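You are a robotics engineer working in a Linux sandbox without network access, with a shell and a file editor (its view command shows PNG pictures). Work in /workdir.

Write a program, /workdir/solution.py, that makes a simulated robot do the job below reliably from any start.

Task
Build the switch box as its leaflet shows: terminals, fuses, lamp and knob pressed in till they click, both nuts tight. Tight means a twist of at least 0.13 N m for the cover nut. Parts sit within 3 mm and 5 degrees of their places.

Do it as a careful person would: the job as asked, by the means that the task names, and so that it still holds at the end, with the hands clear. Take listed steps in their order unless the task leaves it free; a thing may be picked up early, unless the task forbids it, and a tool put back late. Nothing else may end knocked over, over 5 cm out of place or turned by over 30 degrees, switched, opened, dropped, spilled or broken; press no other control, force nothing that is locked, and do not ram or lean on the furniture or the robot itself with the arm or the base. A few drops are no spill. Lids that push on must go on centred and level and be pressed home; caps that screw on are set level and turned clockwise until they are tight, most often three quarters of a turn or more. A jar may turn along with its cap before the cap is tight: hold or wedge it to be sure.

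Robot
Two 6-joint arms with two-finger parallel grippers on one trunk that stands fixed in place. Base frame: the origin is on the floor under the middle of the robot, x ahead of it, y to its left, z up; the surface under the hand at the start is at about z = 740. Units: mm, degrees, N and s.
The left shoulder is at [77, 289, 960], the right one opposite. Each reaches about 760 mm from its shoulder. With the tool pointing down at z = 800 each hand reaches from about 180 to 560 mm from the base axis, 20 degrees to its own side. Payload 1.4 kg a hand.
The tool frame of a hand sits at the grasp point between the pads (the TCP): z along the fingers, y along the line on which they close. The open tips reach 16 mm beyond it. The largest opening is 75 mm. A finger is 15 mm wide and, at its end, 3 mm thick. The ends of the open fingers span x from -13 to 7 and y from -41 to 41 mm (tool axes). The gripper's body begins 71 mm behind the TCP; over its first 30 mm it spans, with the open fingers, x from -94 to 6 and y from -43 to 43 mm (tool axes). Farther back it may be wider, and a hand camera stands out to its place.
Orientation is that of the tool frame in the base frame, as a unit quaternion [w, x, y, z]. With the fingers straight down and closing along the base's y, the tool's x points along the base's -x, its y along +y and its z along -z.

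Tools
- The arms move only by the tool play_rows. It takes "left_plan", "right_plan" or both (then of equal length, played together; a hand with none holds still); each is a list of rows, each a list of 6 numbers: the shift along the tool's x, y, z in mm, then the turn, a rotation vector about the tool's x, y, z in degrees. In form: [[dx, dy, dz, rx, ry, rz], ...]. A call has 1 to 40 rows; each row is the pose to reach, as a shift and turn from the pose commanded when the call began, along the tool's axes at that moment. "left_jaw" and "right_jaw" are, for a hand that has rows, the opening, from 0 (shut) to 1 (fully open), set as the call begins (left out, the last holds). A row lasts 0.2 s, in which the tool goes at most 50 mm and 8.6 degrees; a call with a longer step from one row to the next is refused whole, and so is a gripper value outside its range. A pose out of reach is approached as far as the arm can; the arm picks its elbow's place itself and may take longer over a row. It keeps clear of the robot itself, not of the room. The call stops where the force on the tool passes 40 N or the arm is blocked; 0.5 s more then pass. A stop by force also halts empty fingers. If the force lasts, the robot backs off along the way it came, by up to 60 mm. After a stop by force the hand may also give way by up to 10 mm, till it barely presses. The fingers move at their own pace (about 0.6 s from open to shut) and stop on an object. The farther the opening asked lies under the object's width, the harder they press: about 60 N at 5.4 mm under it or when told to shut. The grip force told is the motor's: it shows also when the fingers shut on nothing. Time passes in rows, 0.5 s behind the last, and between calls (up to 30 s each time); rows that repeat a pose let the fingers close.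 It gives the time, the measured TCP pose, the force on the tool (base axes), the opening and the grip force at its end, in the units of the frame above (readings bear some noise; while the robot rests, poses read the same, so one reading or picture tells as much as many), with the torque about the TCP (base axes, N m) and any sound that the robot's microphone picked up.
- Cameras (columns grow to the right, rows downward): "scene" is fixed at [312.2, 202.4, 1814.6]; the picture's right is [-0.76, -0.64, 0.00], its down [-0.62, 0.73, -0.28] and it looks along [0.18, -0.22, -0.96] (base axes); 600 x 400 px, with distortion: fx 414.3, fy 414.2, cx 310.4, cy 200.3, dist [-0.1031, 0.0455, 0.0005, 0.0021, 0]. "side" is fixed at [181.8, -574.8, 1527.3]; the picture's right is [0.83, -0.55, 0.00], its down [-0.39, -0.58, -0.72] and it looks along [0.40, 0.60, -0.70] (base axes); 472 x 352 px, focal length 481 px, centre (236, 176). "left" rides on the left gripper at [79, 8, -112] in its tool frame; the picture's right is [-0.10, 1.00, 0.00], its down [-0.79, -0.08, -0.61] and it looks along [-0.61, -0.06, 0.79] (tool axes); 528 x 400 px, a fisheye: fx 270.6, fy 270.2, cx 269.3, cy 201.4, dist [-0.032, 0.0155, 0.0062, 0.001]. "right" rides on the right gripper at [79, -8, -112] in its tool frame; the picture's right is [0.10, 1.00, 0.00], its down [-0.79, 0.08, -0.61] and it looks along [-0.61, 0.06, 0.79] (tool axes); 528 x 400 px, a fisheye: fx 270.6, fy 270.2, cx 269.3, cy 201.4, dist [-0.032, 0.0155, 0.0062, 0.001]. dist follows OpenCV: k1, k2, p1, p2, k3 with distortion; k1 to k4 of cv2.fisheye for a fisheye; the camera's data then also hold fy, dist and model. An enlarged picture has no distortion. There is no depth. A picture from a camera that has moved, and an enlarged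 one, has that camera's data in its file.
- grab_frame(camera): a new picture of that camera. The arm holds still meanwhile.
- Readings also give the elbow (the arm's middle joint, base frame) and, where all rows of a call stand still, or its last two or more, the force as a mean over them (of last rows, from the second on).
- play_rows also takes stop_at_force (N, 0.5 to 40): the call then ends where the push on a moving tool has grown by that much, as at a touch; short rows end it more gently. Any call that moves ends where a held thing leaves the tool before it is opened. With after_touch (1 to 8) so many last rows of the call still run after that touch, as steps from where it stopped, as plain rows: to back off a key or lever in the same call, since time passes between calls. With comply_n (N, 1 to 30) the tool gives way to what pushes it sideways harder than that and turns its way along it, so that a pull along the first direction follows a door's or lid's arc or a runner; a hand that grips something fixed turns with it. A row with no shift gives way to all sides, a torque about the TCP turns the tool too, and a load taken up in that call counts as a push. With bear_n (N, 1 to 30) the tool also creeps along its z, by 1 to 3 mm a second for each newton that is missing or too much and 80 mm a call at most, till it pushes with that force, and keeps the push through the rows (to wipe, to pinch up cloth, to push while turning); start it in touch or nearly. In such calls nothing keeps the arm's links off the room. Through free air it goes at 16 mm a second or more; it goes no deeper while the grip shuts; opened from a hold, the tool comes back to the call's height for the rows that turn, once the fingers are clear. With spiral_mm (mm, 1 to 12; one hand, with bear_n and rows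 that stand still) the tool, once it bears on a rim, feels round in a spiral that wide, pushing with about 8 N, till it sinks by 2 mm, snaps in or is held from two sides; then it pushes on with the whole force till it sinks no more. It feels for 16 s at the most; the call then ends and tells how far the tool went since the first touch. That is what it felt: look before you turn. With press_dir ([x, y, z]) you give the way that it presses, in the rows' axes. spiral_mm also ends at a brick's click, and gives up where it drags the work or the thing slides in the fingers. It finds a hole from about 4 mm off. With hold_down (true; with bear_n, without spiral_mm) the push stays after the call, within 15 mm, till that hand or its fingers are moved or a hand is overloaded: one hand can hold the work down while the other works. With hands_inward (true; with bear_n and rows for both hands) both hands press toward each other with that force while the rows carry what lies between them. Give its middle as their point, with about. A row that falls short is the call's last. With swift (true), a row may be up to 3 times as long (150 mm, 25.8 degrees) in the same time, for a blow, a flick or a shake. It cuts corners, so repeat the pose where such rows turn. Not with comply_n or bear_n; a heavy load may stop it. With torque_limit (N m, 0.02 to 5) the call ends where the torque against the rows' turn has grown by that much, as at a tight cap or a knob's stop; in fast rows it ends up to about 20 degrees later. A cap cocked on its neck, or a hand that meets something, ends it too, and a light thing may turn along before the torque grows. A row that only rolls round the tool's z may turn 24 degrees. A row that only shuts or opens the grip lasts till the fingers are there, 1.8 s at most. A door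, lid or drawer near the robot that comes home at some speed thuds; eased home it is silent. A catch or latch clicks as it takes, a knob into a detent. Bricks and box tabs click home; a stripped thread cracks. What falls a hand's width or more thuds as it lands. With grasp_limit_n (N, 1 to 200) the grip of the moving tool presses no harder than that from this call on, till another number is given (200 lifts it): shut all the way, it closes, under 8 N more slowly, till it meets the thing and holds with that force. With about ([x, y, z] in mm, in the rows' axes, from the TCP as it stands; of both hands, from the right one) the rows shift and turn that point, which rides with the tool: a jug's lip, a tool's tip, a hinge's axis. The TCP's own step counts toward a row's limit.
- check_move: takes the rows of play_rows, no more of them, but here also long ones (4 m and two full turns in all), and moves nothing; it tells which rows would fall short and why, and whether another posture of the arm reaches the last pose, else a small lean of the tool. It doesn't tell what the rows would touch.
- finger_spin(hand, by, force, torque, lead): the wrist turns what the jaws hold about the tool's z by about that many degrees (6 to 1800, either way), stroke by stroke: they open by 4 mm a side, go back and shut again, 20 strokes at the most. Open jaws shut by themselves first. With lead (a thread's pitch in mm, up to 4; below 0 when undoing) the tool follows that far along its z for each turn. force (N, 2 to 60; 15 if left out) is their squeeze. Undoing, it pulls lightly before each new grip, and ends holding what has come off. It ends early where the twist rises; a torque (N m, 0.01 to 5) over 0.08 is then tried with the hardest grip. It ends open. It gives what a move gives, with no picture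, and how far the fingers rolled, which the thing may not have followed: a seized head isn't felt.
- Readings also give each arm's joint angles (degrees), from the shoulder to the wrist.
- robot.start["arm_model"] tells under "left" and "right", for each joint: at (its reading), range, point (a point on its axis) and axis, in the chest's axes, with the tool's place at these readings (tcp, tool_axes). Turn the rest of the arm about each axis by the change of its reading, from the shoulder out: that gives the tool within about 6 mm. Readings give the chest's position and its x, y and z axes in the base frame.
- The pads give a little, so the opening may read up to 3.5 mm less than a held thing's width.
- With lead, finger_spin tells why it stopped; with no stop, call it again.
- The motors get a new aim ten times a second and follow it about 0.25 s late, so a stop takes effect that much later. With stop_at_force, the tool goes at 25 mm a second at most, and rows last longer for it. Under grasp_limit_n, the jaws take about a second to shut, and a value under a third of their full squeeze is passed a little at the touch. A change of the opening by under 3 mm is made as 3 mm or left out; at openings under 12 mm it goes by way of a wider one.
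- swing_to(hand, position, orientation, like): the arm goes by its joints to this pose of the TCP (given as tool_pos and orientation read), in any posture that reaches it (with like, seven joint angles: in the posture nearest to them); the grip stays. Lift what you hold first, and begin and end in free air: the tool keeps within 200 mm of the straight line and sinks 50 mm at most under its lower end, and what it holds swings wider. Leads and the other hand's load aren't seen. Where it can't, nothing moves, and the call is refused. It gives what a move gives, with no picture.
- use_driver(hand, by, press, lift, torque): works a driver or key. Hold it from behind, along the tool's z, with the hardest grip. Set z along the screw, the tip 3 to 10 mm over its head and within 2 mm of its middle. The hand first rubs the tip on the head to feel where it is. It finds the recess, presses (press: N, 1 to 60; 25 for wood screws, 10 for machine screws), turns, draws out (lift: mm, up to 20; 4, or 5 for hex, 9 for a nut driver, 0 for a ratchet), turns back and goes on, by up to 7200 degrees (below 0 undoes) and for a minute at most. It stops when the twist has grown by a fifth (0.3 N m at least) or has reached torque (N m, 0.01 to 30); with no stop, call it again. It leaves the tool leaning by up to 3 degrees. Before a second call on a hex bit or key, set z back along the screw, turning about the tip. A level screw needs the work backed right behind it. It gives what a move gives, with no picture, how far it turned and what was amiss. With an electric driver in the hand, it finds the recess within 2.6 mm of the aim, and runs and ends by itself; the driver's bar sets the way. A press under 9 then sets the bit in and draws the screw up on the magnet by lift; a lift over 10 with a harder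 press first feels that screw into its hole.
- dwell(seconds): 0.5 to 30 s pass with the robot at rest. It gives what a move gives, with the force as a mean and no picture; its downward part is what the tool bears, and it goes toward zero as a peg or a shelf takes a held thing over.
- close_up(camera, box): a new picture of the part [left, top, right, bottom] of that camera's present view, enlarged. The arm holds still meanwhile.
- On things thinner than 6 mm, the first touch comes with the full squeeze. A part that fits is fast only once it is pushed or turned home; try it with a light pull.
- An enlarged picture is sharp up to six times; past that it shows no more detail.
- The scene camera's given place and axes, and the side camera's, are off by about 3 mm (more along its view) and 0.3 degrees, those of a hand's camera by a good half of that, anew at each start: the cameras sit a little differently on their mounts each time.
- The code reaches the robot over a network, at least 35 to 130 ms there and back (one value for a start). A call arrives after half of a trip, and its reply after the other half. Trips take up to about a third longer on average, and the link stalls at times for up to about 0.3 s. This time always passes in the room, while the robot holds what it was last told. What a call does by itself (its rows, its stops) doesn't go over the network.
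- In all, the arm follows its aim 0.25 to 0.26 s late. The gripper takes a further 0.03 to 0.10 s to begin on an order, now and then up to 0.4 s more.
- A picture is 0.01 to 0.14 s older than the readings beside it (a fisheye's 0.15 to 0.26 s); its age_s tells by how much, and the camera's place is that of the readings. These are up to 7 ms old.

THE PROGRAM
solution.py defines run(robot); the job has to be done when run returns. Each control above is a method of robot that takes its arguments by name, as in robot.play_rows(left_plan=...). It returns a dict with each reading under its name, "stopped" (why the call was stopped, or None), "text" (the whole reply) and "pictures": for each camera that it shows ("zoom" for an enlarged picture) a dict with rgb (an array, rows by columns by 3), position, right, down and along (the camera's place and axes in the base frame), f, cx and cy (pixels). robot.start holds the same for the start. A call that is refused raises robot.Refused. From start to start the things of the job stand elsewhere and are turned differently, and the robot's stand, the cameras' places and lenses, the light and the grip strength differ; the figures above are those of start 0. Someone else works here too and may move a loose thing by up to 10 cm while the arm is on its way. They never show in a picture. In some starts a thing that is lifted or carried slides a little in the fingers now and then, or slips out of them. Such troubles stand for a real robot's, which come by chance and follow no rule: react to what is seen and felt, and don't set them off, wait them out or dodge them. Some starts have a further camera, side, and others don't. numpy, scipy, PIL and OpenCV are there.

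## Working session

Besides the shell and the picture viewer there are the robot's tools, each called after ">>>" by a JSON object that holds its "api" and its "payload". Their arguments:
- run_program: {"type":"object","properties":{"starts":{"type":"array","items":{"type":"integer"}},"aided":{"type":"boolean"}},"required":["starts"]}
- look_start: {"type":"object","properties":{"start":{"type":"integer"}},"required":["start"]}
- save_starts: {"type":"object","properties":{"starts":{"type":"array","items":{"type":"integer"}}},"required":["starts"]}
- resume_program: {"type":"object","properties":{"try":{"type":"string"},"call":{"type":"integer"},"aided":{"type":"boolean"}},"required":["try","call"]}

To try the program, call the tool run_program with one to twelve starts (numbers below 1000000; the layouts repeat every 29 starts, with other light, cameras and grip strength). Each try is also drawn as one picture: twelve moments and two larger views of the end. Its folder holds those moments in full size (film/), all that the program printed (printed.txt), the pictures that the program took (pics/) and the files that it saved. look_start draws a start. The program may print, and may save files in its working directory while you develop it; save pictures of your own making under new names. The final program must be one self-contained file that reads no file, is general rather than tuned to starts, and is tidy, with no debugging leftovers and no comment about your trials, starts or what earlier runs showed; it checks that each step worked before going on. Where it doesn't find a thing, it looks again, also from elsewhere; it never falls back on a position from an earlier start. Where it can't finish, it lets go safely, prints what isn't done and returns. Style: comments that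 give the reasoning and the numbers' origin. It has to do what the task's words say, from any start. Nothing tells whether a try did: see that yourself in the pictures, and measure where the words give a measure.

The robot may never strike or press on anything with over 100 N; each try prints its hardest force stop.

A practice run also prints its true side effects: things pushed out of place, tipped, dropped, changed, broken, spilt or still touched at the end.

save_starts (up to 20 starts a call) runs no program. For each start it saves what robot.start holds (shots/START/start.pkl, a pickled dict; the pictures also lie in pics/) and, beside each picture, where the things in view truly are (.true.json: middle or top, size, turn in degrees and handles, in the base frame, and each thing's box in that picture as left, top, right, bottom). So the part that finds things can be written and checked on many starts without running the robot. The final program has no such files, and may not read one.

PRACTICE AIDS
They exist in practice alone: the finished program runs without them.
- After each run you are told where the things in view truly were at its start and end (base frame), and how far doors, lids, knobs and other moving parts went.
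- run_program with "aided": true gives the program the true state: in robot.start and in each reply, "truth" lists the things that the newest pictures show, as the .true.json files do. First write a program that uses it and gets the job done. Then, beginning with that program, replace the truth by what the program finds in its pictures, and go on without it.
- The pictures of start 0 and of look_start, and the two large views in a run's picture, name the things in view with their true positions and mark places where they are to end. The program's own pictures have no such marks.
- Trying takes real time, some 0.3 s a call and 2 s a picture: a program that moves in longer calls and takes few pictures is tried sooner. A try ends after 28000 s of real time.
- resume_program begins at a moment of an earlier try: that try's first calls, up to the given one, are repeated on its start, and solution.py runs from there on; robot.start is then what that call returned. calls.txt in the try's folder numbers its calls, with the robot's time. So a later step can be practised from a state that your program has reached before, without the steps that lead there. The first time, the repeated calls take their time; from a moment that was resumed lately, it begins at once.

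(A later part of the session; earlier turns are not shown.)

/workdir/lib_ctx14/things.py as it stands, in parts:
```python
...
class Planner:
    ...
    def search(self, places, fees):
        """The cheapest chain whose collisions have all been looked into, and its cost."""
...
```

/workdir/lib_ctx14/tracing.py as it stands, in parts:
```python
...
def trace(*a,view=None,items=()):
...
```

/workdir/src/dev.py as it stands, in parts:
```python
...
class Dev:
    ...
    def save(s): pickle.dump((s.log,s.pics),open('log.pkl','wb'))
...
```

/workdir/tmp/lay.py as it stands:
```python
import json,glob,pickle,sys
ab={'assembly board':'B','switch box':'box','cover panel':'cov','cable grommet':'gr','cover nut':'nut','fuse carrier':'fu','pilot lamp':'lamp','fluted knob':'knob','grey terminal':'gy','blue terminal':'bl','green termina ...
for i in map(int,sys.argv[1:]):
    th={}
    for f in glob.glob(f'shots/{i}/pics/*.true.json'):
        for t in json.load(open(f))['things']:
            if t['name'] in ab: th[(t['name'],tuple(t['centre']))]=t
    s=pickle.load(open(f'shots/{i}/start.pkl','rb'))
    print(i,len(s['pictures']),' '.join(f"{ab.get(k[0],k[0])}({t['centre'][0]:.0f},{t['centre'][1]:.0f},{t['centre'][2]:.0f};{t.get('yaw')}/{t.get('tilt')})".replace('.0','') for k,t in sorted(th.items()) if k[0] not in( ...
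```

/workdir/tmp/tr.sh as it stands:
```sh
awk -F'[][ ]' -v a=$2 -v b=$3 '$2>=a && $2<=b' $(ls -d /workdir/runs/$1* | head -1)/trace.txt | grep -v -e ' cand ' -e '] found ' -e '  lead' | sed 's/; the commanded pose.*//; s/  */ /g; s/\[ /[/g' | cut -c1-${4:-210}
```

```bash
cd /workdir && cat tmp/p2.py; cat tmp/edit1.py; for r in runs/043_* runs/044_*; do echo "== $r"; grep -e 'PLAN .*terminal' -e 'press [0-9]* .*snap' $r/trace.txt | head -7 | sed 's/^\[[0-9]* [0-9]*s\] //; s/  */ /g' | cut -c1-170; done
```

```text
"""Plans the whole job offline on the stored benches."""
import sys,time;sys.path.insert(0,'/workdir/lib')
from devtools import *
from job import *
import tracing
B=pickle.load(open('/workdir/tmp/benches.pkl','rb'))
def shove(self,part,a,b):
    d=(b-a)[:3,3];part.shoves+=1;part.T=shift(unit(d)*(norm(d)-45))@part.T
Hand.shove=shove;Hand.park=lambda s:0
class R(FakeRobot): Refused=KeyError
for i in [int(a) for a in sys.argv[1:] if a.isdigit()] or range(29):
    j=Job(R(i));b=j.bench
    if i in B: b.board,b.box,ps=B[i]
    else: tb=truth_bench(truth_of(i));b.board=b.box=tb.box;ps=[(p.name,p.T) for p in tb.parts]
    ps=list(ps)
    for p in b.parts:
        k=[n for n,(name,T) in enumerate(ps) if name==p.name][0];p.T=ps.pop(k)[1]
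    out=[];tot=0;t0=time.time()
    for p,seat in j.steps:
        t=time.time()
        pl=None
        for _ in range(4):
            try: pl=j.plan(p.name,seat,[]);break
            except Mishap as e: out.append(f'  {e}')
        if not pl: continue
        tot+=len(pl);worst=max(max(m.costs[0],m.costs[1]-(0 if not m.last else .6)) for m in pl)
        extra=''
        if seat.fastening=='thread': e=j.hands[pl[-1].arm].stroke_ends(seat,pl[-1]);extra=f' stroke {e[0]-e[1]:.0f}'
        if '-v' in sys.argv or len(pl)>3 or worst>0.9 or extra and e[0]-e[1]<100: out.append(f"   {p.name[:8]} {time.time()-t:.1f}s "+' | '.join(describe(m,b.box) for m in pl)+extra)
        q=pl[0].part;q.T=b.box@seat.T;q.seated=True
    print(i,'moves',tot,f'{time.time()-t0:.0f}s',*['\n'+o for o in out],flush=True)
def sub(path,*pairs):
    s=open(path).read()
    for a,b in zip(pairs[::2],pairs[1::2]):
        assert s.count(a)==1,(path,s.count(a),a)
        s=s.replace(a,b)
    open(path,'w').write(s)
def cut(path,start,end,new):
    s=open(path).read();assert s.count(start)==1,(start,s.count(start));a=s.index(start);b=s.index(end,a) if end else len(s)
    open(path,'w').write(s[:a]+new+s[b:])
== runs/043_start116
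PLAN green terminal 3.34 ['r w40 d4.0 BD0>BD0 (0.0,0.0)@-130,-170,7', 'r w40 d1.5 BD35>CD55 (0.0,1.0)'] 
PLAN green terminal 2.57 ['l w40 d1.5 CD45>BD45 (0.2,0.0)@-130,-30,14', 'l w40 d10.0 CD30>CD30 (0.0,0.1)'] 
press 14 [ 0.77 -0.9 1.7 -0.53 -0.28 0.16] [ 1. -1.3 11.4] ['heard: snap'] 
PLAN blue terminal 2.80 ['l w40 d1.5 CD45>BD45 (0.2,0.0)@-130,-30,14', 'l w40 d1.5 CD40>CD40 (0.0,0.1)'] 
press 14 [ 0.63 -1.41 1.91 -0.77 -0.15 -0.03] [ 3.8 1.2 12. ] ['heard: snap'] 
PLAN grey terminal 3.04 ['r w40 d1.5 CD45>BD45 (0.2,0.0)@-130,-30,14', 'l w40 d1.5 CD25>CD25 (0.0,0.4)'] 
press 30 [ 0.65 -0.76 2.56 -0.66 -0.27 -0.25] [ 1.3 -1.2 12.5] ['heard: snap'] 
== runs/043_start118
PLAN green terminal 3.19 ['r w40 d4.0 CD5>CD5 (0.0,0.0)@-110,-70,7', 'r w40 d1.5 BD35>CD55 (0.0,0.8)'] 
press 14 [ 1.42 1.89 1.39 -0.29 -0.27 -0.05] [-3.3 -0.8 10.7] ['heard: snap'] 
PLAN blue terminal 4.82 ['r w40 d4.0 CD0>BD0 (0.0,0.0)@-129,-150,7', 'l w40 d1.5 CD45>BD45 (0.2,0.0)@-130,170,14', 'l w40 d4.0 CD45>CD45 (0.0,1.1)'] 
press 20 [ 1.35 -1.6 1.99 -0.89 -0.23 0.02] [-9.4 4.6 11.2] ['heard: snap'] 
PLAN grey terminal 3.84 ['r w40 d1.5 CD50>BD40 (0.2,0.0)@-89,-210,14', 'r w40 d4.0 BD15>BD15 (0.0,1.3)'] 
PLAN grey terminal 2.95 ['r w40 d4.0 BD15>BD15 (0.0,1.3)'] 
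PLAN grey terminal 37.66 ['l w40 d4.0 CD50>CD50 (34.0,0.0)@-125,173,14', 'l w40 d4.0 CD40>CD40 (0.0,1.3)'] 
== runs/043_start119
PLAN green terminal 1.62 ['r w40 d1.5 BD40>CD50 (0.0,0.4)'] 
press 25 [ 0.63 1.66 2.07 0.34 -0.63 0.22] [-0.2 -1.6 11.2] ['heard: snap'] 
PLAN blue terminal 2.58 ['r w40 d4.0 BD22>CD55 (0.0,0.0)@-131,170,14', 'l w40 d1.5 CD40>CD40 (0.0,0.2)'] 
press 30 BLOCKED ['heard: snap'] 
PLAN grey terminal 3.43 ['r w40 d1.5 CD45>BD45 (0.2,0.0)@-131,-70,14', 'l w40 d1.5 CD25>CD25 (0.0,0.8)'] 
press 25 [ 1.25 -0.51 2.8 -0.35 -0.31 -0.11] [-3. 0.7 10.4] ['heard: snap'] 
press 14 [ 1.33 1.52 3.08 0.2 -0.3 -0.08] [-3.2 -0.6 11.2] ['heard: snap'] 
== runs/043_start121
PLAN green terminal 3.72 ['r w40 d4.0 CD0>BD0 (0.0,0.0)@-130,-70,7', 'r w40 d1.5 BD35>CD55 (0.0,0.0)@-130,-150,14', 'r w40 d7.0 CD35>CD35 (0.0,0.2)'] 
press 8 [ 1.19 0.52 2.03 0.96 -0.27 0.44] [-5.1 -1.1 9.2] ['heard: snap'] 
PLAN blue terminal 2.47 ['r w14 d10.0 BD0>CD0 (0.0,0.0)@-131,90,14', 'l w40 d1.5 CD40>CD40 (0.0,0.2)'] 
press 14 [ 0.16 -0.65 2.29 -0.8 -0.19 -0.28] [-0.9 -0.3 11. ] ['heard: snap'] 
PLAN grey terminal 4.74 ['r w40 d1.5 CD35>CD35 (0.1,0.1)@-131,-90,7', 'r w40 d1.5 BD35>CD55 (0.0,0.0)@-131,230,14', 'l w40 d7.0 CD40>CD40 (0.0,1.0)'] 
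press 14 [ 1.56 -0.34 4.36 -0.24 -0.45 -0.37] [-0.4 0.6 11.4] ['heard: snap'] 
press 14 [ 2.79 0.17 3.82 -0.12 -0.62 -0.15] [-4.1 -1.8 9.8] ['heard: snap'] 
== runs/043_start122
PLAN green terminal 3.52 ['r w40 d4.0 CD0>CD0 (0.0,0.0)@-110,-170,7', 'r w40 d1.5 BD35>CD55 (0.0,0.0)@-110,-170,14', 'l w40 d10.0 CD0>CD0 (0.0,0.0)'] 
press 30 [ 1. -1.1 1.93 -0.03 -0.33 -0.12] [ 0.8 0.1 10.1] ['heard: snap'] 
PLAN blue terminal 1.35 ['l w40 d1.5 CD40>CD40 (0.0,0.2)'] 
press 20 [ 1.1 -1. 1.83 -0.73 -0.59 -0.19] [-6.9 -0.9 10.1] ['heard: snap'] 
PLAN grey terminal 4.41 ['r w40 d1.5 CD40>CD40 (0.1,0.1)@-90,-290,7', 'r w40 d1.5 BD35>CD55 (0.0,0.0)@-110,-170,14', 'l w40 d1.5 CD25>CD25 (0.0,0.4)'] 
press 30 [ 1.09 0.59 1.98 -0.1 -0.5 0.02] [ 0.5 -0.7 11.1] ['heard: snap'] 
press 14 [ 1.97 0.34 2.87 -0.46 -0.42 0.17] [-3.1 0. 11.2] ['heard: snap'] 
== runs/043_start124
PLAN green terminal 3.73 ['r w40 d4.0 CD5>CD5 (0.0,0.0)@-130,-70,7', 'r w40 d1.5 BD35>CD55 (0.0,0.0)@-130,-70,14', 'l w40 d7.0 CD35>CD35 (0.0,0.1)'] 
press 20 [ 0.67 -1.38 2.19 -0.62 -0.23 -0.26] [-4.9 1. 10.3] ['heard: snap'] 
PLAN blue terminal 3.86 ['r w40 d4.0 CD0>CD0 (0.0,0.0)@-130,-70,7', 'r w40 d1.5 BD35>CD55 (0.0,0.0)@-130,-70,14', 'l w40 d1.5 CD40>CD40 (0.0,0.1)'] 
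press 25 [ 0.79 -1.36 1.69 -0.44 -0.17 0.11] [-4.4 1.4 11.3] ['heard: snap'] 
PLAN grey terminal 4.02 ['r w40 d1.5 CD45>BD45 (1.1,0.0)@-130,-70,14', 'l w40 d1.5 CD25>CD25 (0.0,0.4)'] 
press 25 [ 0.81 -0.43 2.82 -0.48 -0.28 -0.49] [ 1.8 -1.6 11.3] ['heard: snap'] 
press 20 [ 1.8 -0.64 3.01 0.18 -0.22 -0.17] [ 1.8 1.6 11.6] ['heard: snap'] 
== runs/043_start127
PLAN green terminal 2.46 ['r w40 d1.5 CD45>BD45 (0.2,0.0)@-130,-109,14', 'l w40 d10.0 CD0>CD0 (0.0,0.0)'] 
press 20 [ 0.9 -1.15 1.74 0.1 -0.22 -0.38] [-3.8 1.2 10. ] ['heard: snap'] 
PLAN blue terminal 1.35 ['l w40 d1.5 CD40>CD40 (0.0,0.2)'] 
press 14 [ 1.48 0.11 2.25 -0.21 -0.41 -0.06] [-4.4 0.2 12. ] ['heard: snap'] 
PLAN grey terminal 4.10 ['r w40 d4.0 CD0>CD0 (0.0,0.0)@-130,-108,7', 'r w40 d1.5 BD35>CD55 (0.0,0.0)@-130,-108,14', 'l w40 d1.5 CD25>CD25 (0.0,0.4)'] 
press 25 [ 1.23 -0.38 2.54 0.05 -0.46 -0.1 ] [-1.9 0.3 10. ] ['heard: snap'] 
press 20 [ 0.3 1.7 4.06 0.41 -0.61 0.33] [-2.9 -2.9 10. ] ['heard: snap'] 
== runs/043_start128
PLAN green terminal 2.52 ['r w40 d1.5 CD45>BD45 (0.2,0.0)@-130,130,14', 'r w40 d7.0 BD10>BD10 (0.0,0.0)'] 
press 14 [ 1.04 1.15 1.5 -0.11 -0.8 0.49] [-5.2 -3.4 10.3] ['heard: snap'] 
PLAN blue terminal 4.70 ['r w22 d1.5 BD0>BD0 (0.0,0.0)@-130,-130,7', 'r w40 d1.5 BD35>CD55 (0.0,0.0)@-70,169,14', 'l w40 d7.0 CD50>CD50 (0.0,1.0)'] 
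press 20 [ 1.12 -1.91 1.79 -0.22 -0.52 -0.17] [-5. 2.2 10.2] ['heard: snap'] 
PLAN grey terminal 5.00 ['r w40 d1.5 CD25>CD25 (0.0,0.0)@-126,211,7', 'l w40 d1.5 BD35>CD55 (0.0,0.0)@-66,170,14', 'l w40 d4.0 CD40>CD40 (0.0,1.3)'] 
PLAN grey terminal 2.76 ['r w40 d4.0 CD25>CD25 (0.1,1.6)'] 
press 25 [ 0.96 0.68 1.17 0.13 -0.15 0.08] [-6.4 -3.9 8.8] ['heard: snap'] 
== runs/043_start130
PLAN green terminal 3.54 ['l w40 d4.0 BD0>BD0 (0.0,0.0)@-130,69,7', 'l w40 d1.5 BD35>CD55 (0.0,0.0)@-130,69,14', 'l w40 d10.0 BD0>BD0 (0.0,0.0)'] 
press 25 [ 1.32 -0.44 1.41 -0.3 -0.48 -0.29] [-1.3 0.1 10.8] ['heard: snap'] 
PLAN blue terminal 2.58 ['r w40 d1.5 BD35>CD55 (0.0,0.0)@-130,-90,14', 'l w40 d4.0 CD0>BD0 (0.0,0.2)'] 
press 20 [ 0.95 -0.68 1.71 0.38 -0.69 -0.26] [ 4.1 -0.1 11.4] ['heard: snap'] 
PLAN grey terminal 4.22 ['r w22 d1.5 CD26>BD0 (0.0,0.0)@-129,-210,7', 'r w40 d1.5 BD35>CD55 (0.0,0.0)@-129,-90,14', 'l w40 d1.5 CD25>CD25 (0.0,0.4)'] 
press 20 [ 1.23 -0.24 1.63 -0.23 -0.36 -0.22] [-2.3 0. 11.4] ['heard: snap'] 
press 14 [ 1.83 -0.76 2.61 -0.15 -0.65 0.08] [-2.6 0.8 12.2] ['heard: snap'] 
== runs/044_start118
PLAN green terminal 3.79 ['r w40 d1.5 CD15>CD15 (0.0,0.0)@-130,170,7', 'l w40 d1.5 BD35>CD55 (0.0,0.0)@-130,250,14', 'r w40 d7.0 CD35>CD35 (0.0,0.1)'] 
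press 14 [ 1.73 0.33 0.88 0.27 -0.68 -0.38] [-5.3 -2.1 11.5] ['heard: snap'] 
PLAN blue terminal 4.74 ['r w40 d4.0 CD0>CD0 (0.0,0.0)@-111,-70,7', 'r w40 d1.5 BD35>CD55 (0.0,0.0)@-131,250,14', 'l w40 d4.0 CD45>CD45 (0.0,1.1)'] 
press 20 [ 1.4 -2.74 1.83 -0.6 -0.54 0.06] [ 0.5 0.6 12. ] ['heard: snap'] 
PLAN grey terminal 6.86 ['r w40 d1.5 CD45>BD45 (0.2,0.0)@-113,-69,14', 'r w40 d7.0 CD40>CD40 (0.0,4.3)'] 
PLAN grey terminal inf [] 
PLAN shove grey terminal left [707.2 114.8 768.35] [707.2 212.8 768.35] [ 0.6 -0.13 -0.79] [-0.77 0.16 -0.62] 
== runs/044_start128
PLAN green terminal 2.52 ['r w40 d1.5 CD45>BD45 (0.2,0.0)@-130,130,14', 'r w40 d7.0 BD10>BD10 (0.0,0.0)'] 
press 14 [ 0.96 0.95 1.38 0.08 -0.54 -0.52] [-4.3 -1.9 11.8] ['heard: snap'] 
PLAN blue terminal 4.73 ['r w22 d1.5 BD0>BD0 (0.0,0.0)@-130,-129,7', 'r w40 d1.5 BD35>CD55 (0.0,0.0)@-70,171,14', 'l w40 d4.0 CD45>CD45 (0.0,1.0)'] 
press 20 [ 1.25 -1.36 2.09 -0.59 -0.41 -0.11] [-8.2 4.9 10.7] ['heard: snap'] 
PLAN grey terminal 5.37 ['r w40 d1.5 CD25>CD25 (0.0,0.0)@-131,-130,7', 'r w40 d1.5 BD35>CD55 (0.0,0.0)@-51,-289,14', 'r w40 d7.0 CD25>CD25 (0.0,1.7)'] 
press 25 [ 1.09 0.95 2. -0.05 -0.13 -0.31] [-4.1 -2. 10.1] ['heard: snap'] 
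press 20 [ 1.11 1.82 3.46 0.21 -0.16 -0.01] [-4.6 -2.2 9.1] ['heard: snap'] 
== runs/044_start131
PLAN green terminal 3.81 ['l w22 d1.5 BD15>CD5 (0.0,0.0)@-130,91,7', 'l w40 d1.5 BD35>CD55 (0.0,0.0)@-130,91,14', 'l w40 d7.0 CD35>CD35 (0.0,0.2)'] 
press 25 [ 1.4 -1.13 1.34 -0.15 -0.43 0.05] [-5.3 1.6 9.9] ['heard: snap'] 
PLAN blue terminal 3.11 ['r w40 d1.5 BD35>CD55 (0.4,0.0)@-131,-189,14', 'l w40 d1.5 CD40>CD40 (0.0,0.1)'] 
press 20 [ 1.42 -1.74 1.57 -0.25 -0.31 0.13] [-6.4 2.5 11.1] ['heard: snap'] 
PLAN grey terminal 3.37 ['r w40 d4.0 BD32>CD55 (0.4,0.0)@-131,11,14', 'l w40 d1.5 CD25>CD25 (0.0,0.6)'] 
PLAN grey terminal 3.65 ['l w40 d1.5 CD47>BD40 (0.6,0.0)@-130,91,14', 'l w40 d1.5 CD25>CD25 (0.0,0.6)'] 
PLAN grey terminal 4.21 ['l w40 d1.5 CD44>BD45 (0.6,0.0)@-130,11,14', 'l w40 d1.5 CD25>CD25 (0.0,0.6)'] 
== runs/044_start134
PLAN green terminal 3.62 ['r w40 d1.5 CD18>BD10 (0.0,0.0)@-131,-290,7', 'r w40 d1.5 BD35>CD55 (0.0,0.0)@-130,30,14', 'l w40 d10.0 BD0>BD0 (0.0,0.0)'] 
press 20 [ 0.83 -1.2 2.28 -0.1 -0.55 0.32] [-2.2 0.8 12.8] ['heard: snap'] 
PLAN blue terminal 3.22 ['r w40 d1.5 BD35>CD55 (0.7,0.0)@-130,31,14', 'l w40 d4.0 BD0>BD0 (0.0,0.1)'] 
PLAN blue terminal 3.75 ['l w40 d4.0 CD0>BD0 (0.0,0.0)@-130,30,7', 'l w40 d1.5 BD35>CD55 (0.0,0.0)@-30,290,14', 'l w40 d4.0 BD0>BD0 (0.0,0.1)'] 
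press 30 [ 2.01 -1. 2.69 -0.37 -0.35 0.31] [-1.9 1.8 9.6] ['heard: snap'] 
PLAN grey terminal 3.04 ['r w40 d1.5 CD45>BD45 (0.2,0.0)@-131,-129,14', 'l w40 d1.5 CD25>CD25 (0.0,0.4)'] 
press 20 [ 1.26 -0.81 1.76 -0.43 -0.26 -0.18] [-0.3 0.5 10.8] ['heard: snap'] 
== runs/044_start135
PLAN green terminal 3.81 ['r w40 d1.5 CD35>CD35 (0.1,0.1)@-131,-130,7', 'r w40 d1.5 BD35>CD55 (0.0,0.0)@-131,10,14', 'l w40 d7.0 BD5>BD5 (0.0,0.0)'] 
press 25 [ 1.12 -0.57 1.7 -0.17 -0.46 -0.15] [ 2.5 -0.8 12.5] ['heard: snap'] 
PLAN blue terminal 3.81 ['r w40 d4.0 CD5>CD5 (0.0,0.0)@-131,-130,7', 'r w40 d1.5 BD35>CD55 (0.0,0.0)@-131,10,14', 'l w40 d4.0 CD0>BD0 (0.0,0.2)'] 
press 20 [ 0.9 -0.75 1.42 0.02 -0.41 0.32] [ 1.8 -0.1 12.8] ['heard: snap'] 
PLAN grey terminal 4.21 ['r w22 d1.5 CD25>CD25 (0.0,0.0)@-131,10,7', 'l w40 d1.5 BD35>CD55 (0.0,0.0)@-72,290,14', 'l w40 d1.5 CD25>CD25 (0.0,0.4)'] 
press 25 [ 1.12 -0.82 1.9 -0.1 -0.49 -0.14] [-3.7 -0.1 10.4] ['heard: snap'] 
press 14 [ 1.23 0.84 3.2 0.38 -0.21 -0.09] [-0.9 -1.4 9.7] ['heard: snap'] 
```

```bash
cd /workdir && cat > tmp/st8.py <<'E'
import glob,re,sys,collections
import numpy as np
D=collections.defaultdict(list)
for r in sorted(sum([glob.glob(f'runs/{p}*') for p in sys.argv[1:]],[])):
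    name=None;seq=None
    for l in open(r+'/trace.txt'):
        m=re.search(r'\] PLAN (\w+ \w+) .*\'([lr] w[^\']*)\'\]',l)
        if m: name=m[1];g=m[2]
        nums=lambda s:[float(x) for x in re.findall(r'-?\d+\.\d*',s)]
        if '] landed' in l:
            v=nums(l.split('landed')[1]);seq=[f'{r[5:]} {g[:26]:26s} L{-v[5]:.1f}'];D[name.split()[1]].append(seq)
        m=re.search(r'\] (press \d+|slid) (.*)',l)
        if m and seq is not None:
            v=nums(m[2]);seq.append(f"{m[1].replace('press ','p')}:"+('B' if 'BLOCKED' in l else f'{-v[2]:.1f}')+('*' if 'snap' in l else ''))
        if 'backed off' in l and seq: seq.append('back'+l.split('backed off')[1].split()[0])
for k in ('terminal','carrier','knob','lamp'):
    print(k)
    for s in D[k]: print('  ',' '.join(s))
E
python3 tmp/st8.py 043 044 | cut -c1-150
```

```text
terminal
   043_start116 l w40 d10.0 CD30>CD30 (0.0 L3.2 p8:-1.0 p14:-1.7*
   043_start116 l w40 d1.5 CD40>CD40 (0.0, L2.9 p8:-0.8 p14:-1.9*
   043_start116 l w40 d1.5 CD25>CD25 (0.0, L3.2 p8:-1.1 p14:-2.1 p20:-2.5 p25:-2.4 p30:-2.6*
   043_start118 r w40 d1.5 BD35>CD55 (0.0, L4.9 p8:-0.2 p14:-1.4*
   043_start118 l w40 d4.0 CD45>CD45 (0.0, L5.9 p8:-0.3 p14:-0.6 p20:-2.0*
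   043_start118 r w40 d4.0 BD15>BD15 (0.0, L12.2 p2:11.2 p7:10.0 back11.79
   043_start118 r w40 d4.0 BD15>BD15 (0.0, L11.8 p2:11.7 p7:10.3 back12.45
   043_start118 r w40 d4.0 BD15>BD15 (0.0, L12.0 p2:11.6 p7:10.3 back12.13
   043_start118 r w40 d4.0 BD15>BD15 (0.0, L12.3 p2:11.7 p7:10.7 back13.01
   043_start118 r w40 d4.0 BD15>BD15 (0.0, L11.4 p2:11.0 p7:9.9 back12.33
   043_start118 r w40 d4.0 BD15>BD15 (0.0, L11.1 p2:10.7 p7:9.4 back11.82
   043_start118 r w40 d4.0 BD15>BD15 (0.0, L4.7 p8:3.1 p14:2.6 p20:2.6 p25:2.2 p30:B p8:1.7 p35:B
   043_start119 r w40 d1.5 BD40>CD50 (0.0, L4.0 p8:-0.7 p14:-0.7 p20:-1.1 p25:-2.1*
   043_start119 l w40 d1.5 CD40>CD40 (0.0, L4.8 p8:-1.0 p14:-1.4 p20:-1.6 p25:-1.5 p30:B*
   043_start119 l w40 d1.5 CD25>CD25 (0.0, L3.1 p8:-1.4 p14:-1.4 p20:-1.7 p25:-2.8*
   043_start121 r w40 d7.0 CD35>CD35 (0.0, L4.6 p8:-2.0*
   043_start121 l w40 d1.5 CD40>CD40 (0.0, L4.1 p8:-1.6 p14:-2.3*
   043_start121 l w40 d7.0 CD40>CD40 (0.0, L5.8 p8:-1.4 p14:-4.4*
   043_start122 l w40 d10.0 CD0>CD0 (0.0,0 L3.7 p8:-0.1 p14:-0.9 p20:-1.0 p25:-1.1 p30:-1.9*
   043_start122 l w40 d1.5 CD40>CD40 (0.0, L3.3 p8:-0.3 p14:-0.5 p20:-1.8*
   043_start122 l w40 d1.5 CD25>CD25 (0.0, L3.6 p8:-0.7 p14:-0.8 p20:-0.9 p25:-0.8 p30:-2.0*
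   043_start124 l w40 d7.0 CD35>CD35 (0.0, L4.1 p8:-0.8 p14:-0.9 p20:-2.2*
   043_start124 l w40 d1.5 CD40>CD40 (0.0, L3.8 p8:-0.6 p14:-0.7 p20:-0.9 p25:-1.7*
   043_start124 l w40 d1.5 CD25>CD25 (0.0, L5.6 p8:-1.0 p14:-1.3 p20:-1.4 p25:-2.8*
   043_start127 l w40 d10.0 CD0>CD0 (0.0,0 L4.7 p8:-0.9 p14:-1.2 p20:-1.7*
   043_start127 l w40 d1.5 CD40>CD40 (0.0, L1.3 p8:-0.8 p14:-2.2*
   043_start127 l w40 d1.5 CD25>CD25 (0.0, L6.1 slid:3.9 p8:-1.4 p14:-1.5 p20:-1.6 p25:-2.5*
   043_start128 r w40 d7.0 BD10>BD10 (0.0, L4.6 p8:-0.0 p14:-1.5*
   043_start128 l w40 d7.0 CD50>CD50 (0.0, L4.9 p8:-0.3 p14:-0.6 p20:-1.8*
   043_start128 r w40 d4.0 CD25>CD25 (0.1, L6.3 slid:2.4 p8:0.1 p14:-1.2 p20:-1.2 p25:-1.2*
   043_start130 l w40 d10.0 BD0>BD0 (0.0,0 L3.6 p8:-0.4 p14:-0.5 p20:-0.5 p25:-1.4*
   043_start130 l w40 d4.0 CD0>BD0 (0.0,0. L3.6 p8:-0.6 p14:-0.9 p20:-1.7*
   043_start130 l w40 d1.5 CD25>CD25 (0.0, L3.3 p8:-0.4 p14:-0.7 p20:-1.6*
   044_start118 r w40 d7.0 CD35>CD35 (0.0, L6.4 slid:1.9 p8:0.7 p14:-0.9*
   044_start118 l w40 d4.0 CD45>CD45 (0.0, L8.2 p2:1.3 p8:-0.8 p14:-1.2 p20:-1.8*
   044_start118 r w40 d7.0 CD40>CD40 (0.0, L8.4 p2:5.5 p8:3.8 p14:3.2 p20:3.1 p25:B p8:2.1 p30:B p8:1.7 p35:B back8.11
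   044_start128 r w40 d7.0 BD10>BD10 (0.0, L3.8 p8:-0.3 p14:-1.4*
   044_start128 l w40 d4.0 CD45>CD45 (0.0, L9.8 p2:4.2 p8:-0.0 p14:-0.8 p20:-2.1*
   044_start128 r w40 d7.0 CD25>CD25 (0.0, L6.0 p8:-0.0 p14:-0.6 p20:-1.5 p25:-2.0*
   044_start131 l w40 d7.0 CD35>CD35 (0.0, L4.4 p8:0.5 p14:-0.2 p20:-0.8 p25:-1.3*
   044_start131 l w40 d1.5 CD40>CD40 (0.0, L5.3 p8:0.1 p14:-0.1 p20:-1.6*
   044_start131 l w40 d1.5 CD25>CD25 (0.0, L6.3 slid:5.5 p8:0.1 p14:-0.4 p20:0.1 p25:-1.6*
   044_start134 l w40 d10.0 BD0>BD0 (0.0,0 L5.2 p8:-0.8 p14:-1.0 p20:-2.3*
   044_start134 l w40 d4.0 BD0>BD0 (0.0,0. L4.0 p8:-1.0 p14:-0.9 p20:-2.1 p25:-1.9 p30:-2.7*
   044_start134 l w40 d1.5 CD25>CD25 (0.0, L3.9 p8:-0.6 p14:-0.9 p20:-1.8*
   044_start135 l w40 d7.0 BD5>BD5 (0.0,0. L4.2 p8:0.1 p14:-0.2 p20:-1.6 p25:-1.7*
   044_start135 l w40 d4.0 CD0>BD0 (0.0,0. L4.0 p8:-0.2 p14:-0.4 p20:-1.4*
   044_start135 l w40 d1.5 CD25>CD25 (0.0, L4.7 p8:-0.5 p14:-0.8 p20:-0.8 p25:-1.9*
carrier
   043_start116 r w42 d1.5 BD35>CD55 (0.0, L9.1 p2:8.5 p7:6.7 back8.33
   043_start116 r w42 d1.5 BD35>CD55 (0.0, L7.5 p2:5.9 p8:0.9 p14:-4.3*
   043_start116 r w18 d1.5 CD35>CD35 (0.0, L8.2 p2:7.7 p7:3.2 p8:1.8 p14:-3.5*
   043_start119 r w42 d1.5 BD35>CD55 (0.0, L8.5 p2:7.8 p7:3.4 p8:1.6 p14:-3.1*
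   043_start119 r w18 d1.5 CD20>CD20 (0.0, L8.1 p2:7.9 p7:3.5 p8:2.1 p14:-2.6*
   043_start121 r w42 d1.5 BD35>CD55 (0.0, L8.3 p2:6.9 p8:0.8 p14:-3.8*
   043_start121 r w18 d1.5 CD20>CD20 (0.0, L7.9 p2:6.8 p8:1.9 p14:-3.2*
   043_start122 l w18 d1.5 CD40>CD40 (0.3, L8.4 p2:7.0 p8:1.2 p14:-2.9*
   043_start122 r w18 d1.5 CD40>CD40 (0.0, L7.5 p8:0.9 p14:-0.5 p20:-4.1*
   043_start124 r w18 d1.5 CD30>CD30 (0.1, L7.8 p2:7.4 p7:3.2 p8:1.1 p14:0.5 p20:-3.0*
   043_start124 r w18 d1.5 CD25>CD25 (0.0, L8.0 p2:6.9 p8:1.2 p14:-0.0 p20:-3.4*
   043_start127 r w42 d1.5 BD35>CD55 (0.0, L8.2 p2:7.2 p8:0.8 p14:-0.6 p20:-4.1*
   043_start127 l w18 d1.5 CD45>CD45 (0.1, L8.5 p2:8.2 p7:3.1 p8:1.4 p14:0.3 p20:-3.9*
   043_start128 r w42 d1.5 BD5>BD5 (0.0,0. L7.9 p2:6.6 p8:1.7 p14:-3.0*
   043_start128 r w18 d1.5 CD15>CD15 (0.0, L8.1 p2:7.2 p8:3.1 p14:-1.6*
   043_start130 l w18 d1.5 CD45>CD45 (0.4, L8.1 p2:7.5 p7:3.9 p8:1.9 p14:-2.6*
   043_start130 r w18 d1.5 CD40>CD40 (0.0, L8.6 p2:7.0 p8:1.8 p14:-3.4*
   044_start128 r w42 d1.5 BD5>BD5 (0.0,0. L7.5 p2:6.5 p8:2.0 p14:0.4 p20:-3.5*
   044_start128 r w18 d1.5 CD15>CD15 (0.0, L8.8 p2:8.6 p7:7.8 back9.29
   044_start128 r w18 d1.5 CD15>CD15 (0.0, L7.9 p2:7.7 p7:4.3 p8:2.4 p14:-2.6*
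   044_start131 r w42 d1.5 BD35>CD55 (0.0, L7.8 p2:6.9 p8:0.8 p14:-3.8*
   044_start131 r w18 d1.5 CD25>CD25 (0.1, L7.9 p2:6.6 p8:2.4 p14:-2.9*
   044_start134 r w18 d1.5 CD50>CD50 (0.1, L8.9 p2:8.0 p7:3.7 p8:-0.4 p14:-5.0*
   044_start134 r w18 d1.5 CD40>CD40 (0.0, L7.6 p2:6.9 p8:-0.1 p14:-1.1 p20:-4.6*
   044_start135 r w42 d1.5 BD35>CD55 (0.0, L8.2 p2:7.0 p8:1.3 p14:-3.2*
   044_start135 r w42 d1.5 BD34>CD45 (0.0, L8.8 p2:8.1 p7:3.7 p8:1.8 p14:B*
knob
   043_start116 r w27 d1.5 CD35>CD35 (0.0, L10.9 p2:10.3 p7:8.7 back15.82
   043_start116 r w27 d1.5 CD35>CD35 (0.0, L10.3 p2:9.8 p7:8.7 back12.17
   043_start116 r w27 d1.5 CD35>CD35 (0.0, L9.0 p2:2.8 p8:-1.1 p14:-1.3 p20:-1.6 p25:-2.9 p30:B*
   043_start119 r w27 d4.0 BD10>BD10 (0.0, L5.4 p8:-0.5 p14:-0.7 p20:-0.7 p25:-2.1*
   043_start121 r w27 d4.0 BD10>BD10 (0.0, L8.6 p2:4.5 p8:-1.3 p14:-1.2 p20:-1.2 p25:-2.5*
   043_start122 r w27 d1.5 CD40>CD40 (0.0, L5.1 p8:-2.5 p14:-2.8 p20:-3.7 p25:B*
   043_start124 l w27 d4.0 BD5>BD5 (0.0,0. L4.7 p8:-0.9 p14:-1.2 p20:-2.0*
   043_start127 l w27 d4.0 BD5>BD5 (0.0,0. L6.8 slid:2.2 p8:-0.6 p14:-0.8 p20:-0.6 p25:-2.7*
   043_start128 r w27 d1.5 CD14>BD20 (0.0, L4.9 p8:0.0 p14:-0.2 p20:-1.6* p8:-2.3 p14:-2.6 p20:-2.7 p25:-3.0 p30:-2.8 p35:B p8:-2.2 p14:-2.5 p20:-2.6 
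   043_start130 l w27 d1.5 CD25>CD25 (0.0, L2.0 p8:-0.4 p14:-0.5 p20:-0.6 p25:-1.3*
   044_start128 r w27 d1.5 CD19>BD20 (0.0, L5.2 p8:-0.1 p14:-0.3 p20:-1.6*
   044_start131 r w27 d1.5 CD25>CD25 (0.0, L2.7 p8:-0.7 p14:-1.0 p20:-1.1 p25:-3.0*
   044_start134 l w27 d1.5 CD25>CD25 (0.0, L2.3 p8:-1.0 p14:-1.5 p20:-2.0 p25:-3.2*
   044_start135 l w27 d1.5 CD30>CD30 (0.0, L4.0 p8:0.3 p14:-0.0 p20:-0.9*
lamp
   043_start116 r w18 d4.0 BD25>BD25 (0.0, L8.8 slid:3.5 p8:0.2 p14:-0.4*
   043_start119 r w18 d4.0 CD0>CD0 (0.0,0. L8.6 slid:2.4 p8:-0.8 p14:-0.9 p20:-1.7*
   043_start121 r w18 d4.0 CD0>CD0 (0.0,0. L11.1 slid:3.8 p8:-0.5 p14:-0.8 p20:-0.9 p25:-2.1*
   043_start122 r w18 d1.5 CD30>CD30 (0.0, L12.0 slid:4.5 p8:-3.1 p14:-3.3 p20:-4.3*
   043_start124 r w18 d4.0 BD5>BD5 (0.0,0. L8.7 slid:3.3 p8:-1.1 p14:-1.1 p20:-2.3*
   043_start127 r w18 d1.5 CD35>CD35 (0.0, L9.8 slid:2.3 p8:-2.4 p14:-2.7 p20:-3.0 p25:B*
   043_start130 r w18 d1.5 CD30>CD30 (0.0, L14.6 p2:12.6 slid:5.3 p8:-2.1 p14:-2.5 p20:-3.4*
   044_start128 r w18 d4.0 BD0>BD0 (0.0,0. L10.5 slid:3.1 p8:-0.3 p14:-1.3*
   044_start131 r w18 d4.0 BD5>BD5 (0.0,0. L9.5 slid:1.8 p8:-0.5 p14:-1.5*
   044_start134 r w18 d4.0 CD30>CD30 (0.0, L13.8 slid:3.3 p8:-3.4 p14:-4.6*
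   044_start135 r w18 d4.0 BD25>BD25 (0.0, L11.2 slid:2.4 p8:-0.3 p14:-0.4 p20:-0.3 p25:-1.3*
```

```bash
cd /workdir && for r in runs/03[4-9]_* runs/04*; do [ -f $r/trace.txt ] && grep -H -e TROUBLE -e 'heard' $r/trace.txt | grep -v 'snap' | sed 's/runs.//; s/.trace.txt//; s/  */ /g' | cut -c1-150 | awk '{k=$0; sub(/.*TROUBLE/,"",k); if(k!=p)print; p=k}'; done; grep -l thud runs/04*/calls.txt | head; head -30 runs/044_start131/calls.txt | cut -c1-200
```

```text
034_start85:[180 532s] TROUBLE grey terminal the grey terminal had to be shoved into the open 
034_start85:[381 1121s] TROUBLE cable grommet the cable grommet is not where it was 
034_start85:[688 2088s] TROUBLE cover nut the cover nut does not go in 
034_start85:[932 2951s] TROUBLE fluted knob the fluted knob does not go in 
034_start85:[1404 4042s] TROUBLE fluted knob the fluted knob has slid too far in the fingers 
034_start85:[1515 4313s] TROUBLE fluted knob the fluted knob does not go in 
034_start85:[1607 4523s] TROUBLE pilot lamp the fingers meet something at the pilot lamp 
035_start68:[222 581s] TROUBLE fuse carrier the fuse carrier is not where it was 
035_start68:[277 707s] TROUBLE fuse carrier the fuse carrier has slid too far in the fingers 
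035_start68:[778 2221s] TROUBLE cover nut stopped in row 13 (left hand): the held thing left the tool; the commanded pose is now the measured one 
035_start68:[816 2304s] TROUBLE cover nut stopped in row 15 (left hand): the held thing left the tool; the commanded pose is now the measured one 
035_start68:[861 2421s] TROUBLE cover nut stopped in row 11 (left hand): the held thing left the tool; the commanded pose is now the measured one 
036_start42:[167 454s] TROUBLE grey terminal the grey terminal had to be shoved into the open 
036_start46:[50 107s] TROUBLE green terminal the green terminal is not where it was 
036_start46:[294 717s] TROUBLE fuse carrier the fingers miss the fuse carrier 
037_start30:[537 1938s] TROUBLE cover nut stopped in row 2 (right hand): the force on the tool passed its limit at 40 N (the readings are from after t
037_start45:[75 281s] TROUBLE blue terminal the blue terminal is not where it was 
037_start45:[140 496s] TROUBLE grey terminal the grey terminal had to be shoved into the open 
037_start45:[317 987s] TROUBLE cable grommet the fingers meet something at the cable grommet 
037_start45:[370 1123s] TROUBLE cable grommet the cable grommet had to be shoved into the open 
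037_start50:[153 488s] TROUBLE blue terminal the left hand does not find the box 
037_start50:[181 578s] TROUBLE blue terminal the box is not to be seen 
037_start53:[289 822s] TROUBLE cable grommet the cable grommet is not where it was 
037_start53:[451 1502s] TROUBLE cover nut stopped in row 2 (left hand): the force on the tool passed its limit at 40 N (the readings are from after th
037_start53:[484 1568s] TROUBLE cover nut stopped in row 14 (left hand): the held thing left the tool; the commanded pose is now the measured one 
037_start53:[519 1632s] TROUBLE cover nut stopped in row 3 (right hand): the torque grew by the amount asked; the commanded pose is now the measured o
037_start55:[254 726s] TROUBLE fuse carrier the fuse carrier does not sit in the fingers as it should 
037_start55:[606 2084s] TROUBLE cover nut stopped in row 2 (left hand): the force on the tool passed its limit at 40 N (the readings are from after th
037_start62:[125 357s] TROUBLE blue terminal the fingers meet something at the blue terminal 
037_start62:[182 505s] TROUBLE blue terminal the blue terminal had to be shoved into the open 
037_start62:[212 578s] TROUBLE blue terminal the fingers meet something at the blue terminal 
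037_start62:[270 711s] TROUBLE blue terminal the blue terminal had to be shoved into the open 
037_start62:[692 2076s] TROUBLE cover nut the fingers miss the nut 
041_start67:[155 393s] TROUBLE grey terminal the grey terminal had to be shoved into the open 
043_start116:[67 246s] TROUBLE green terminal the green terminal does not sit in the fingers as it should 
043_start118:[274 833s] TROUBLE grey terminal the grey terminal does not go in 
043_start118:[346 1011s] TROUBLE grey terminal the grey terminal is not on its seat 
043_start118:[390 1106s] TROUBLE grey terminal no grey terminal is to be seen 
043_start118:[678 1718s] TROUBLE grey terminal the grey terminal is not where it was 
043_start118:[726 1824s] TROUBLE grey terminal no grey terminal is to be seen 
043_start124:[341 1011s] TROUBLE cable grommet the cable grommet is not where it was 
043_start124:[437 1226s] TROUBLE cable grommet the cable grommet does not go in 
043_start127:[544 1902s] TROUBLE cover nut the fingers miss the nut 
043_start128:[196 594s] TROUBLE grey terminal the grey terminal has slid too far in the fingers 
043_start128:[559 1480s] TROUBLE cover nut the cover nut does not go in 
044_start118:[227 633s] TROUBLE grey terminal the grey terminal is not on its seat 
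044_start118:[265 717s] TROUBLE grey terminal the grey terminal is not where it was 
044_start118:[313 816s] TROUBLE grey terminal no grey terminal is to be seen 
044_start131:[161 458s] TROUBLE grey terminal the grey terminal does not sit in the fingers as it should 
044_start131:[192 553s] TROUBLE grey terminal the fingers meet something at the grey terminal 
044_start131:[248 714s] TROUBLE grey terminal the grey terminal had to be shoved into the open 
044_start134:[114 315s] TROUBLE blue terminal the fingers meet something at the blue terminal 
1 1.8 s swing_to
2 3.4 s swing_to
3 3.5 s grab_frame
4 3.5 s close_up
5 3.6 s close_up
6 3.6 s close_up
7 3.9 s grab_frame
8 4.0 s close_up
9 4.1 s close_up
10 4.2 s close_up
11 4.3 s close_up
12 4.3 s close_up
13 4.4 s close_up
14 4.5 s close_up
15 4.5 s close_up
16 4.6 s close_up
17 4.7 s close_up
18 4.8 s close_up
19 4.8 s close_up
20 4.9 s close_up
21 5.0 s close_up
22 5.0 s close_up
23 34.4 s play_rows
24 34.5 s close_up
25 34.6 s close_up
26 39.8 s play_rows
27 39.9 s close_up
28 43.6 s play_rows
29 43.7 s close_up
30 48.6 s play_rows
```

```bash
cd /workdir && bash tmp/tr.sh 044_start131 148 262 190 | grep -v -e ' play' -e trim | cut -c1-200 | head -70; echo; bash tmp/tr.sh 044_start134 100 116 190 | cut -c1-200
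```

```text
[149 422s] learn left 3 1248 0.90 1.38 [-0.32 -0.23 -0.48 0.02 0.02 -0.03] #33
[149 422s] box [0.62 -0.63 -0. 0. -0. 0.02] 
[150 424s] refit blue terminal 145 0.87 0.17 [538.92 56.41 770.94] [-0.01 -0.06 0.34] [-0.05 -0.23 -0.04] [51.7 51.69 10.6 10.93 5.25 43.72 9.28 9.26] #34
[150 424s] INSPECT blue terminal [-0.01 -0.06 0.34 -0.05 -0.23 -0.04] 0.87 
[150 424s] truth 
[150 424s] CKPT 150 grey terminal t= 304.20 
[150 425s] PLAN grey terminal 3.37 ['r w40 d4.0 BD32>CD55 (0.4,0.0)@-131,11,14', 'l w40 d1.5 CD25>CD25 (0.0,0.6)'] 
[154 437s] refit grey terminal 163 0.78 0.66 [356.97 -250.82 756.01] [0.91 0.53 0.1 ] [-1.02 2.89 0.24] [40.54 40.53 40.55 40.12 2.51 22.61 2.65 22.63] #35
[155 438s] settle 0 [-1.71 -0.29 0.04 -0. 0.17 -0.04] 
[156 439s] settle 1 [0.11 0.56 -0.17 0.09 -0.06 -0.03] 
[157 442s] settle 0 [0.23 -0.46 0.6 -0.1 -0.09 0.03] 
[157 442s] at grasp [1.25 -0.45 1.2 -0.25 -0.22 0.07] 
[158 445s] shut 40.70 54.30 
[161 458s] grip grey terminal 40.70 160 0.13 0.32 [0.76 -0.04 -0.18 0.12 -0.66 -0.2 ] #36
[161 458s] TROUBLE grey terminal the grey terminal does not sit in the fingers as it should 
[183 498s] survey box 0.80 [-0.33 0.02 0.02 -0. -0.01 0.01] 
[183 517s] SURVEY missing [] #37
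[183 520s] PLAN grey terminal 3.65 ['l w40 d1.5 CD47>BD40 (0.6,0.0)@-130,91,14', 'l w40 d1.5 CD25>CD25 (0.0,0.6)'] 
[187 542s] refit grey terminal 232 0.79 0.67 [351.22 -254.95 754.43] [-0.11 1.29 -0.28] [0.59 -2.82 0.76] [57.64 58.38 57.28 57.36 -11.83 -3.72 -13.75 -0.72] #38
[188 544s] settle 0 [-1.26 -0.95 -0.77 0.22 0.04 0.01] 
[189 544s] settle 1 [-0.13 -0.41 0.01 0.16 -0.1 0.28] 
[190 548s] settle 0 [0.02 -1. -5.68 0.24 0.03 0.06] 
[191 551s] settle 1 [0.2 -0.8 -5.69 0.27 0. 0.1 ] 
[192 553s] settle 2 [0.25 -0.67 -5.59 0.29 -0.01 0.12] 
[192 553s] at grasp [-1.29 1.66 -11.19 0.72 -0.02 0.31] 
[192 553s] TROUBLE grey terminal the fingers meet something at the grey terminal 
[212 577s] survey box 0.80 [0. -0. 0.02 -0. -0.01 0. ] 
[212 594s] SURVEY missing [] #39
[212 597s] PLAN grey terminal 4.21 ['l w40 d1.5 CD44>BD45 (0.6,0.0)@-130,11,14', 'l w40 d1.5 CD25>CD25 (0.0,0.6)'] 
[216 620s] refit grey terminal 232 0.78 0.95 [351.54 -256.31 754.4 ] [0.21 1.09 -0.21] [0.13 -3.61 1.17] [58.71 59.47 59.65 59.44 -10.45 -13. 6.25 -14.11] #40
[217 621s] settle 0 [-0.41 0.54 -1.06 0.17 0.08 -0.07] 
[218 622s] settle 1 [-0.33 0.6 0.24 -0.04 -0.06 -0.05] 
[219 627s] settle 0 [-0.04 0.09 -5.85 0.42 0.16 -0.03] 
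[220 629s] settle 1 [-0.09 0.17 -5.82 0.42 0.16 -0.03] 
[221 632s] settle 2 [0.01 0.23 -5.78 0.43 0.14 -0.01] 
[221 632s] at grasp [-1.72 3.61 -11.56 1.08 0.35 -0.03] 
[221 632s] TROUBLE grey terminal the fingers meet something at the grey terminal 
[241 657s] survey box 0.80 [0. -0. 0.02 -0. -0.01 -0. ] 
[241 676s] SURVEY missing [] #41
[241 680s] PLAN grey terminal 4.37 ['r w40 d4.0 CD18>CD5 (0.1,0.0)@-130,11,7', 'l w40 d1.5 BD35>CD55 (0.0,0.0)@-130,91,14', 'l w40 d1.5 CD25>CD25 (0.0,0.6)'] 
[241 680s] PLAN shove grey terminal left [345.25 -220.55 769.17] [345.25 -278.55 769.17] [0.33 -0.63 -0.71] [0.93 0.09 0.35] 
[245 701s] refit grey terminal 196 0.82 2.34 [351.2 -257. 754.4] [0.73 1.58 -0.29] [0.34 -5.68 1.84] [61.19 60.31 60.42 60.48 -9.12 -12.52 -5.3 1.03] #42
[247 711s] shoved [-3.98 0.7 -8.63 0.54 0.62 -0.55] [-1.1 5.2 1.6] 
[248 714s] TROUBLE grey terminal the grey terminal had to be shoved into the open 

[100 283s] play l 7 [-14.53 56.07 66.77 53.58 -0.21 103.2 ] [-0.14 3.38 2.18 0.61 2.13 0.32] [-2.2 0.8 12.8] 39.10 
[100 283s] press 20 [0.83 -1.2 2.28 -0.1 -0.55 0.32] [-2.2 0.8 12.8] ['heard: snap'] 
[101 287s] play l 3 [-14.49 55.72 66.73 53.62 -0.39 103.1 ] [-0.06 0.25 -0.13 -0.05 0.18 0.09] [-2.4 0.6 1.2] 39.10 
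[102 290s] play l 1 [-14.42 55.69 66.73 53.83 -0.61 102.99] [-0.12 0.28 -0.12 -0.26 0.4 0.2 ] [0.1 -0.3 1.7] 54.30 
[103 292s] play l 11 [-14.42 52.42 60.4 64.09 -0.51 103. ] [-0.12 -1.86 -0.37 -0.07 0.29 0.19] [1.6 0. -2.3] 54.30 
[104 293s] learn left 3 1070 0.86 1.36 [0.05 -0.01 0.87 -0. -0.02 0.11] #23
[104 293s] box [0.53 -0.47 0. -0. -0. 0.13] 
[105 294s] refit green terminal 167 0.87 0.14 [536.85 139.89 771.01] [0.03 -0.01 0.42] [-0.11 0.15 -0.3 ] [58.87 58.87 58.87 58.87 49.81 49.81 49.81 49.81] #24
[105 294s] INSPECT green terminal [-0.03 0.01 0.42 0.11 -0.15 -0.3 ] 0.87 
[105 294s] truth 
[105 294s] CKPT 105 blue terminal t= 205.20 
[105 295s] PLAN blue terminal 3.22 ['r w40 d1.5 BD35>CD55 (0.7,0.0)@-130,31,14', 'l w40 d4.0 BD0>BD0 (0.0,0.1)'] 
[106 300s] play l 24 [50.2 -15.57 97.63 80.3 0.8 -0.4 ] [0.08 -0.86 0.93 0.31 -0.17 -0.1 ] [2.2 1. 3.1] 54.30 
[108 306s] play r 34 [34.55 16.7 114.82 35.21 -26.22 70.9 ] [33.68 13.37 8.01 -16.67 -10.36 26.88] [0.2 -0.2 2. ] 54.10 
[109 309s] play r 17 [67.91 29.12 122.53 18.71 -35.69 97.3 ] [0.32 0.96 0.29 -0.17 -0.89 0.48] [0.3 0.1 1.8] 54.10 
[110 310s] refit blue terminal 178 0.87 1.10 [340.82 -38.14 748.2 ] [0.03 1.31 1.2 ] [-0.29 -0.29 -0.03] [55.21 55.26 55.28 55.26 4.61 22.75 22.69 22.51] #25
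[111 312s] play r 10 [68.88 36.73 122.6 11.8 -36.59 96.9 ] [0.19 0.99 -0.91 -0.54 -0.67 -0.47] [-0.9 -3.1 2.5] 54.10 
[111 312s] settle 0 [0.37 -0.32 0.26 0.13 -0.05 -0.12] 
[112 313s] play r 7 [68.83 37.38 122.47 11.09 -36.6 96.7 ] [0.23 3.31 -0.85 -2.7 -0.65 -0.47] [-0.6 -2.8 0.8] 54.10 
[112 313s] settle 0 [1.37 2.56 -5.68 -0.01 -0. -0.04] 
[113 314s] play r 3 [68.57 37.58 122.54 10.73 -36.53 96.69] [-0.13 3.03 -0.26 -2.06 -0.1 0.01] [-0.7 -2.6 1.8] 54.10 
[113 314s] trim [-0.09 2.09 0. -1.88 0. 0. ] [-0.26 0.2 0.07 -0.36 0.07 -0.01] 
[113 314s] settle 1 [1.52 1.95 -5.03 -0.05 0. -0.08] 
[114 315s] play r 3 [68.39 37.79 122.56 10.68 -36.5 96.8 ] [-0.33 2.78 -0.21 -2.14 -0.06 -0.11] [-1.5 -0.8 1.3] 54.10 
[114 315s] trim [-0.2 1.85 0. -1.64 0. 0. ] [-0.18 0.21 0.02 -0.04 0.02 0.11] 
[114 315s] settle 2 [1.23 2.25 -4.42 0.03 -0.04 -0.05] 
[114 315s] at grasp [0.59 -0.22 -8.85 0.08 -0.09 -0.12] 
[114 315s] TROUBLE blue terminal the fingers meet something at the blue terminal 
[115 315s] play r 2 [68.5 36.81 122.5 12.2 -36.59 96.8 ] [-0.12 0.81 -0.12 -1.49 0.06 0.01] [0.7 0.6 -1.5] 54.10 
[116 317s] play r 11 [68.18 24.98 120.11 25.61 -36.61 97.2 ] [-0.09 0.57 0.21 -1.81 0.08 0.29] [0.6 0. -2.2] 54.10 
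```

```bash
cd /workdir && python3 - <<'E'
from PIL import Image
ims=[Image.open(f'runs/044_start131/dbg/{n:03d}.jpg') for n in (35,36,38,40,42)]+[Image.open(f'runs/044_start134/dbg/{n:03d}.jpg') for n in (25,)]
w=max(i.width for i in ims);h=max(i.height for i in ims);print(w,h)
W=Image.new('RGB',(w*3,h*2))
for k,i in enumerate(ims): W.paste(i,((k%3)*w,(k//3)*h))
W.resize((1500,1500*W.height//W.width)).save('tmp/m.png')
E
python3 tmp/lay.py 131 134 2>&1 | grep -i -e terminal -e box | cut -c1-200
```

```text
792 792
```

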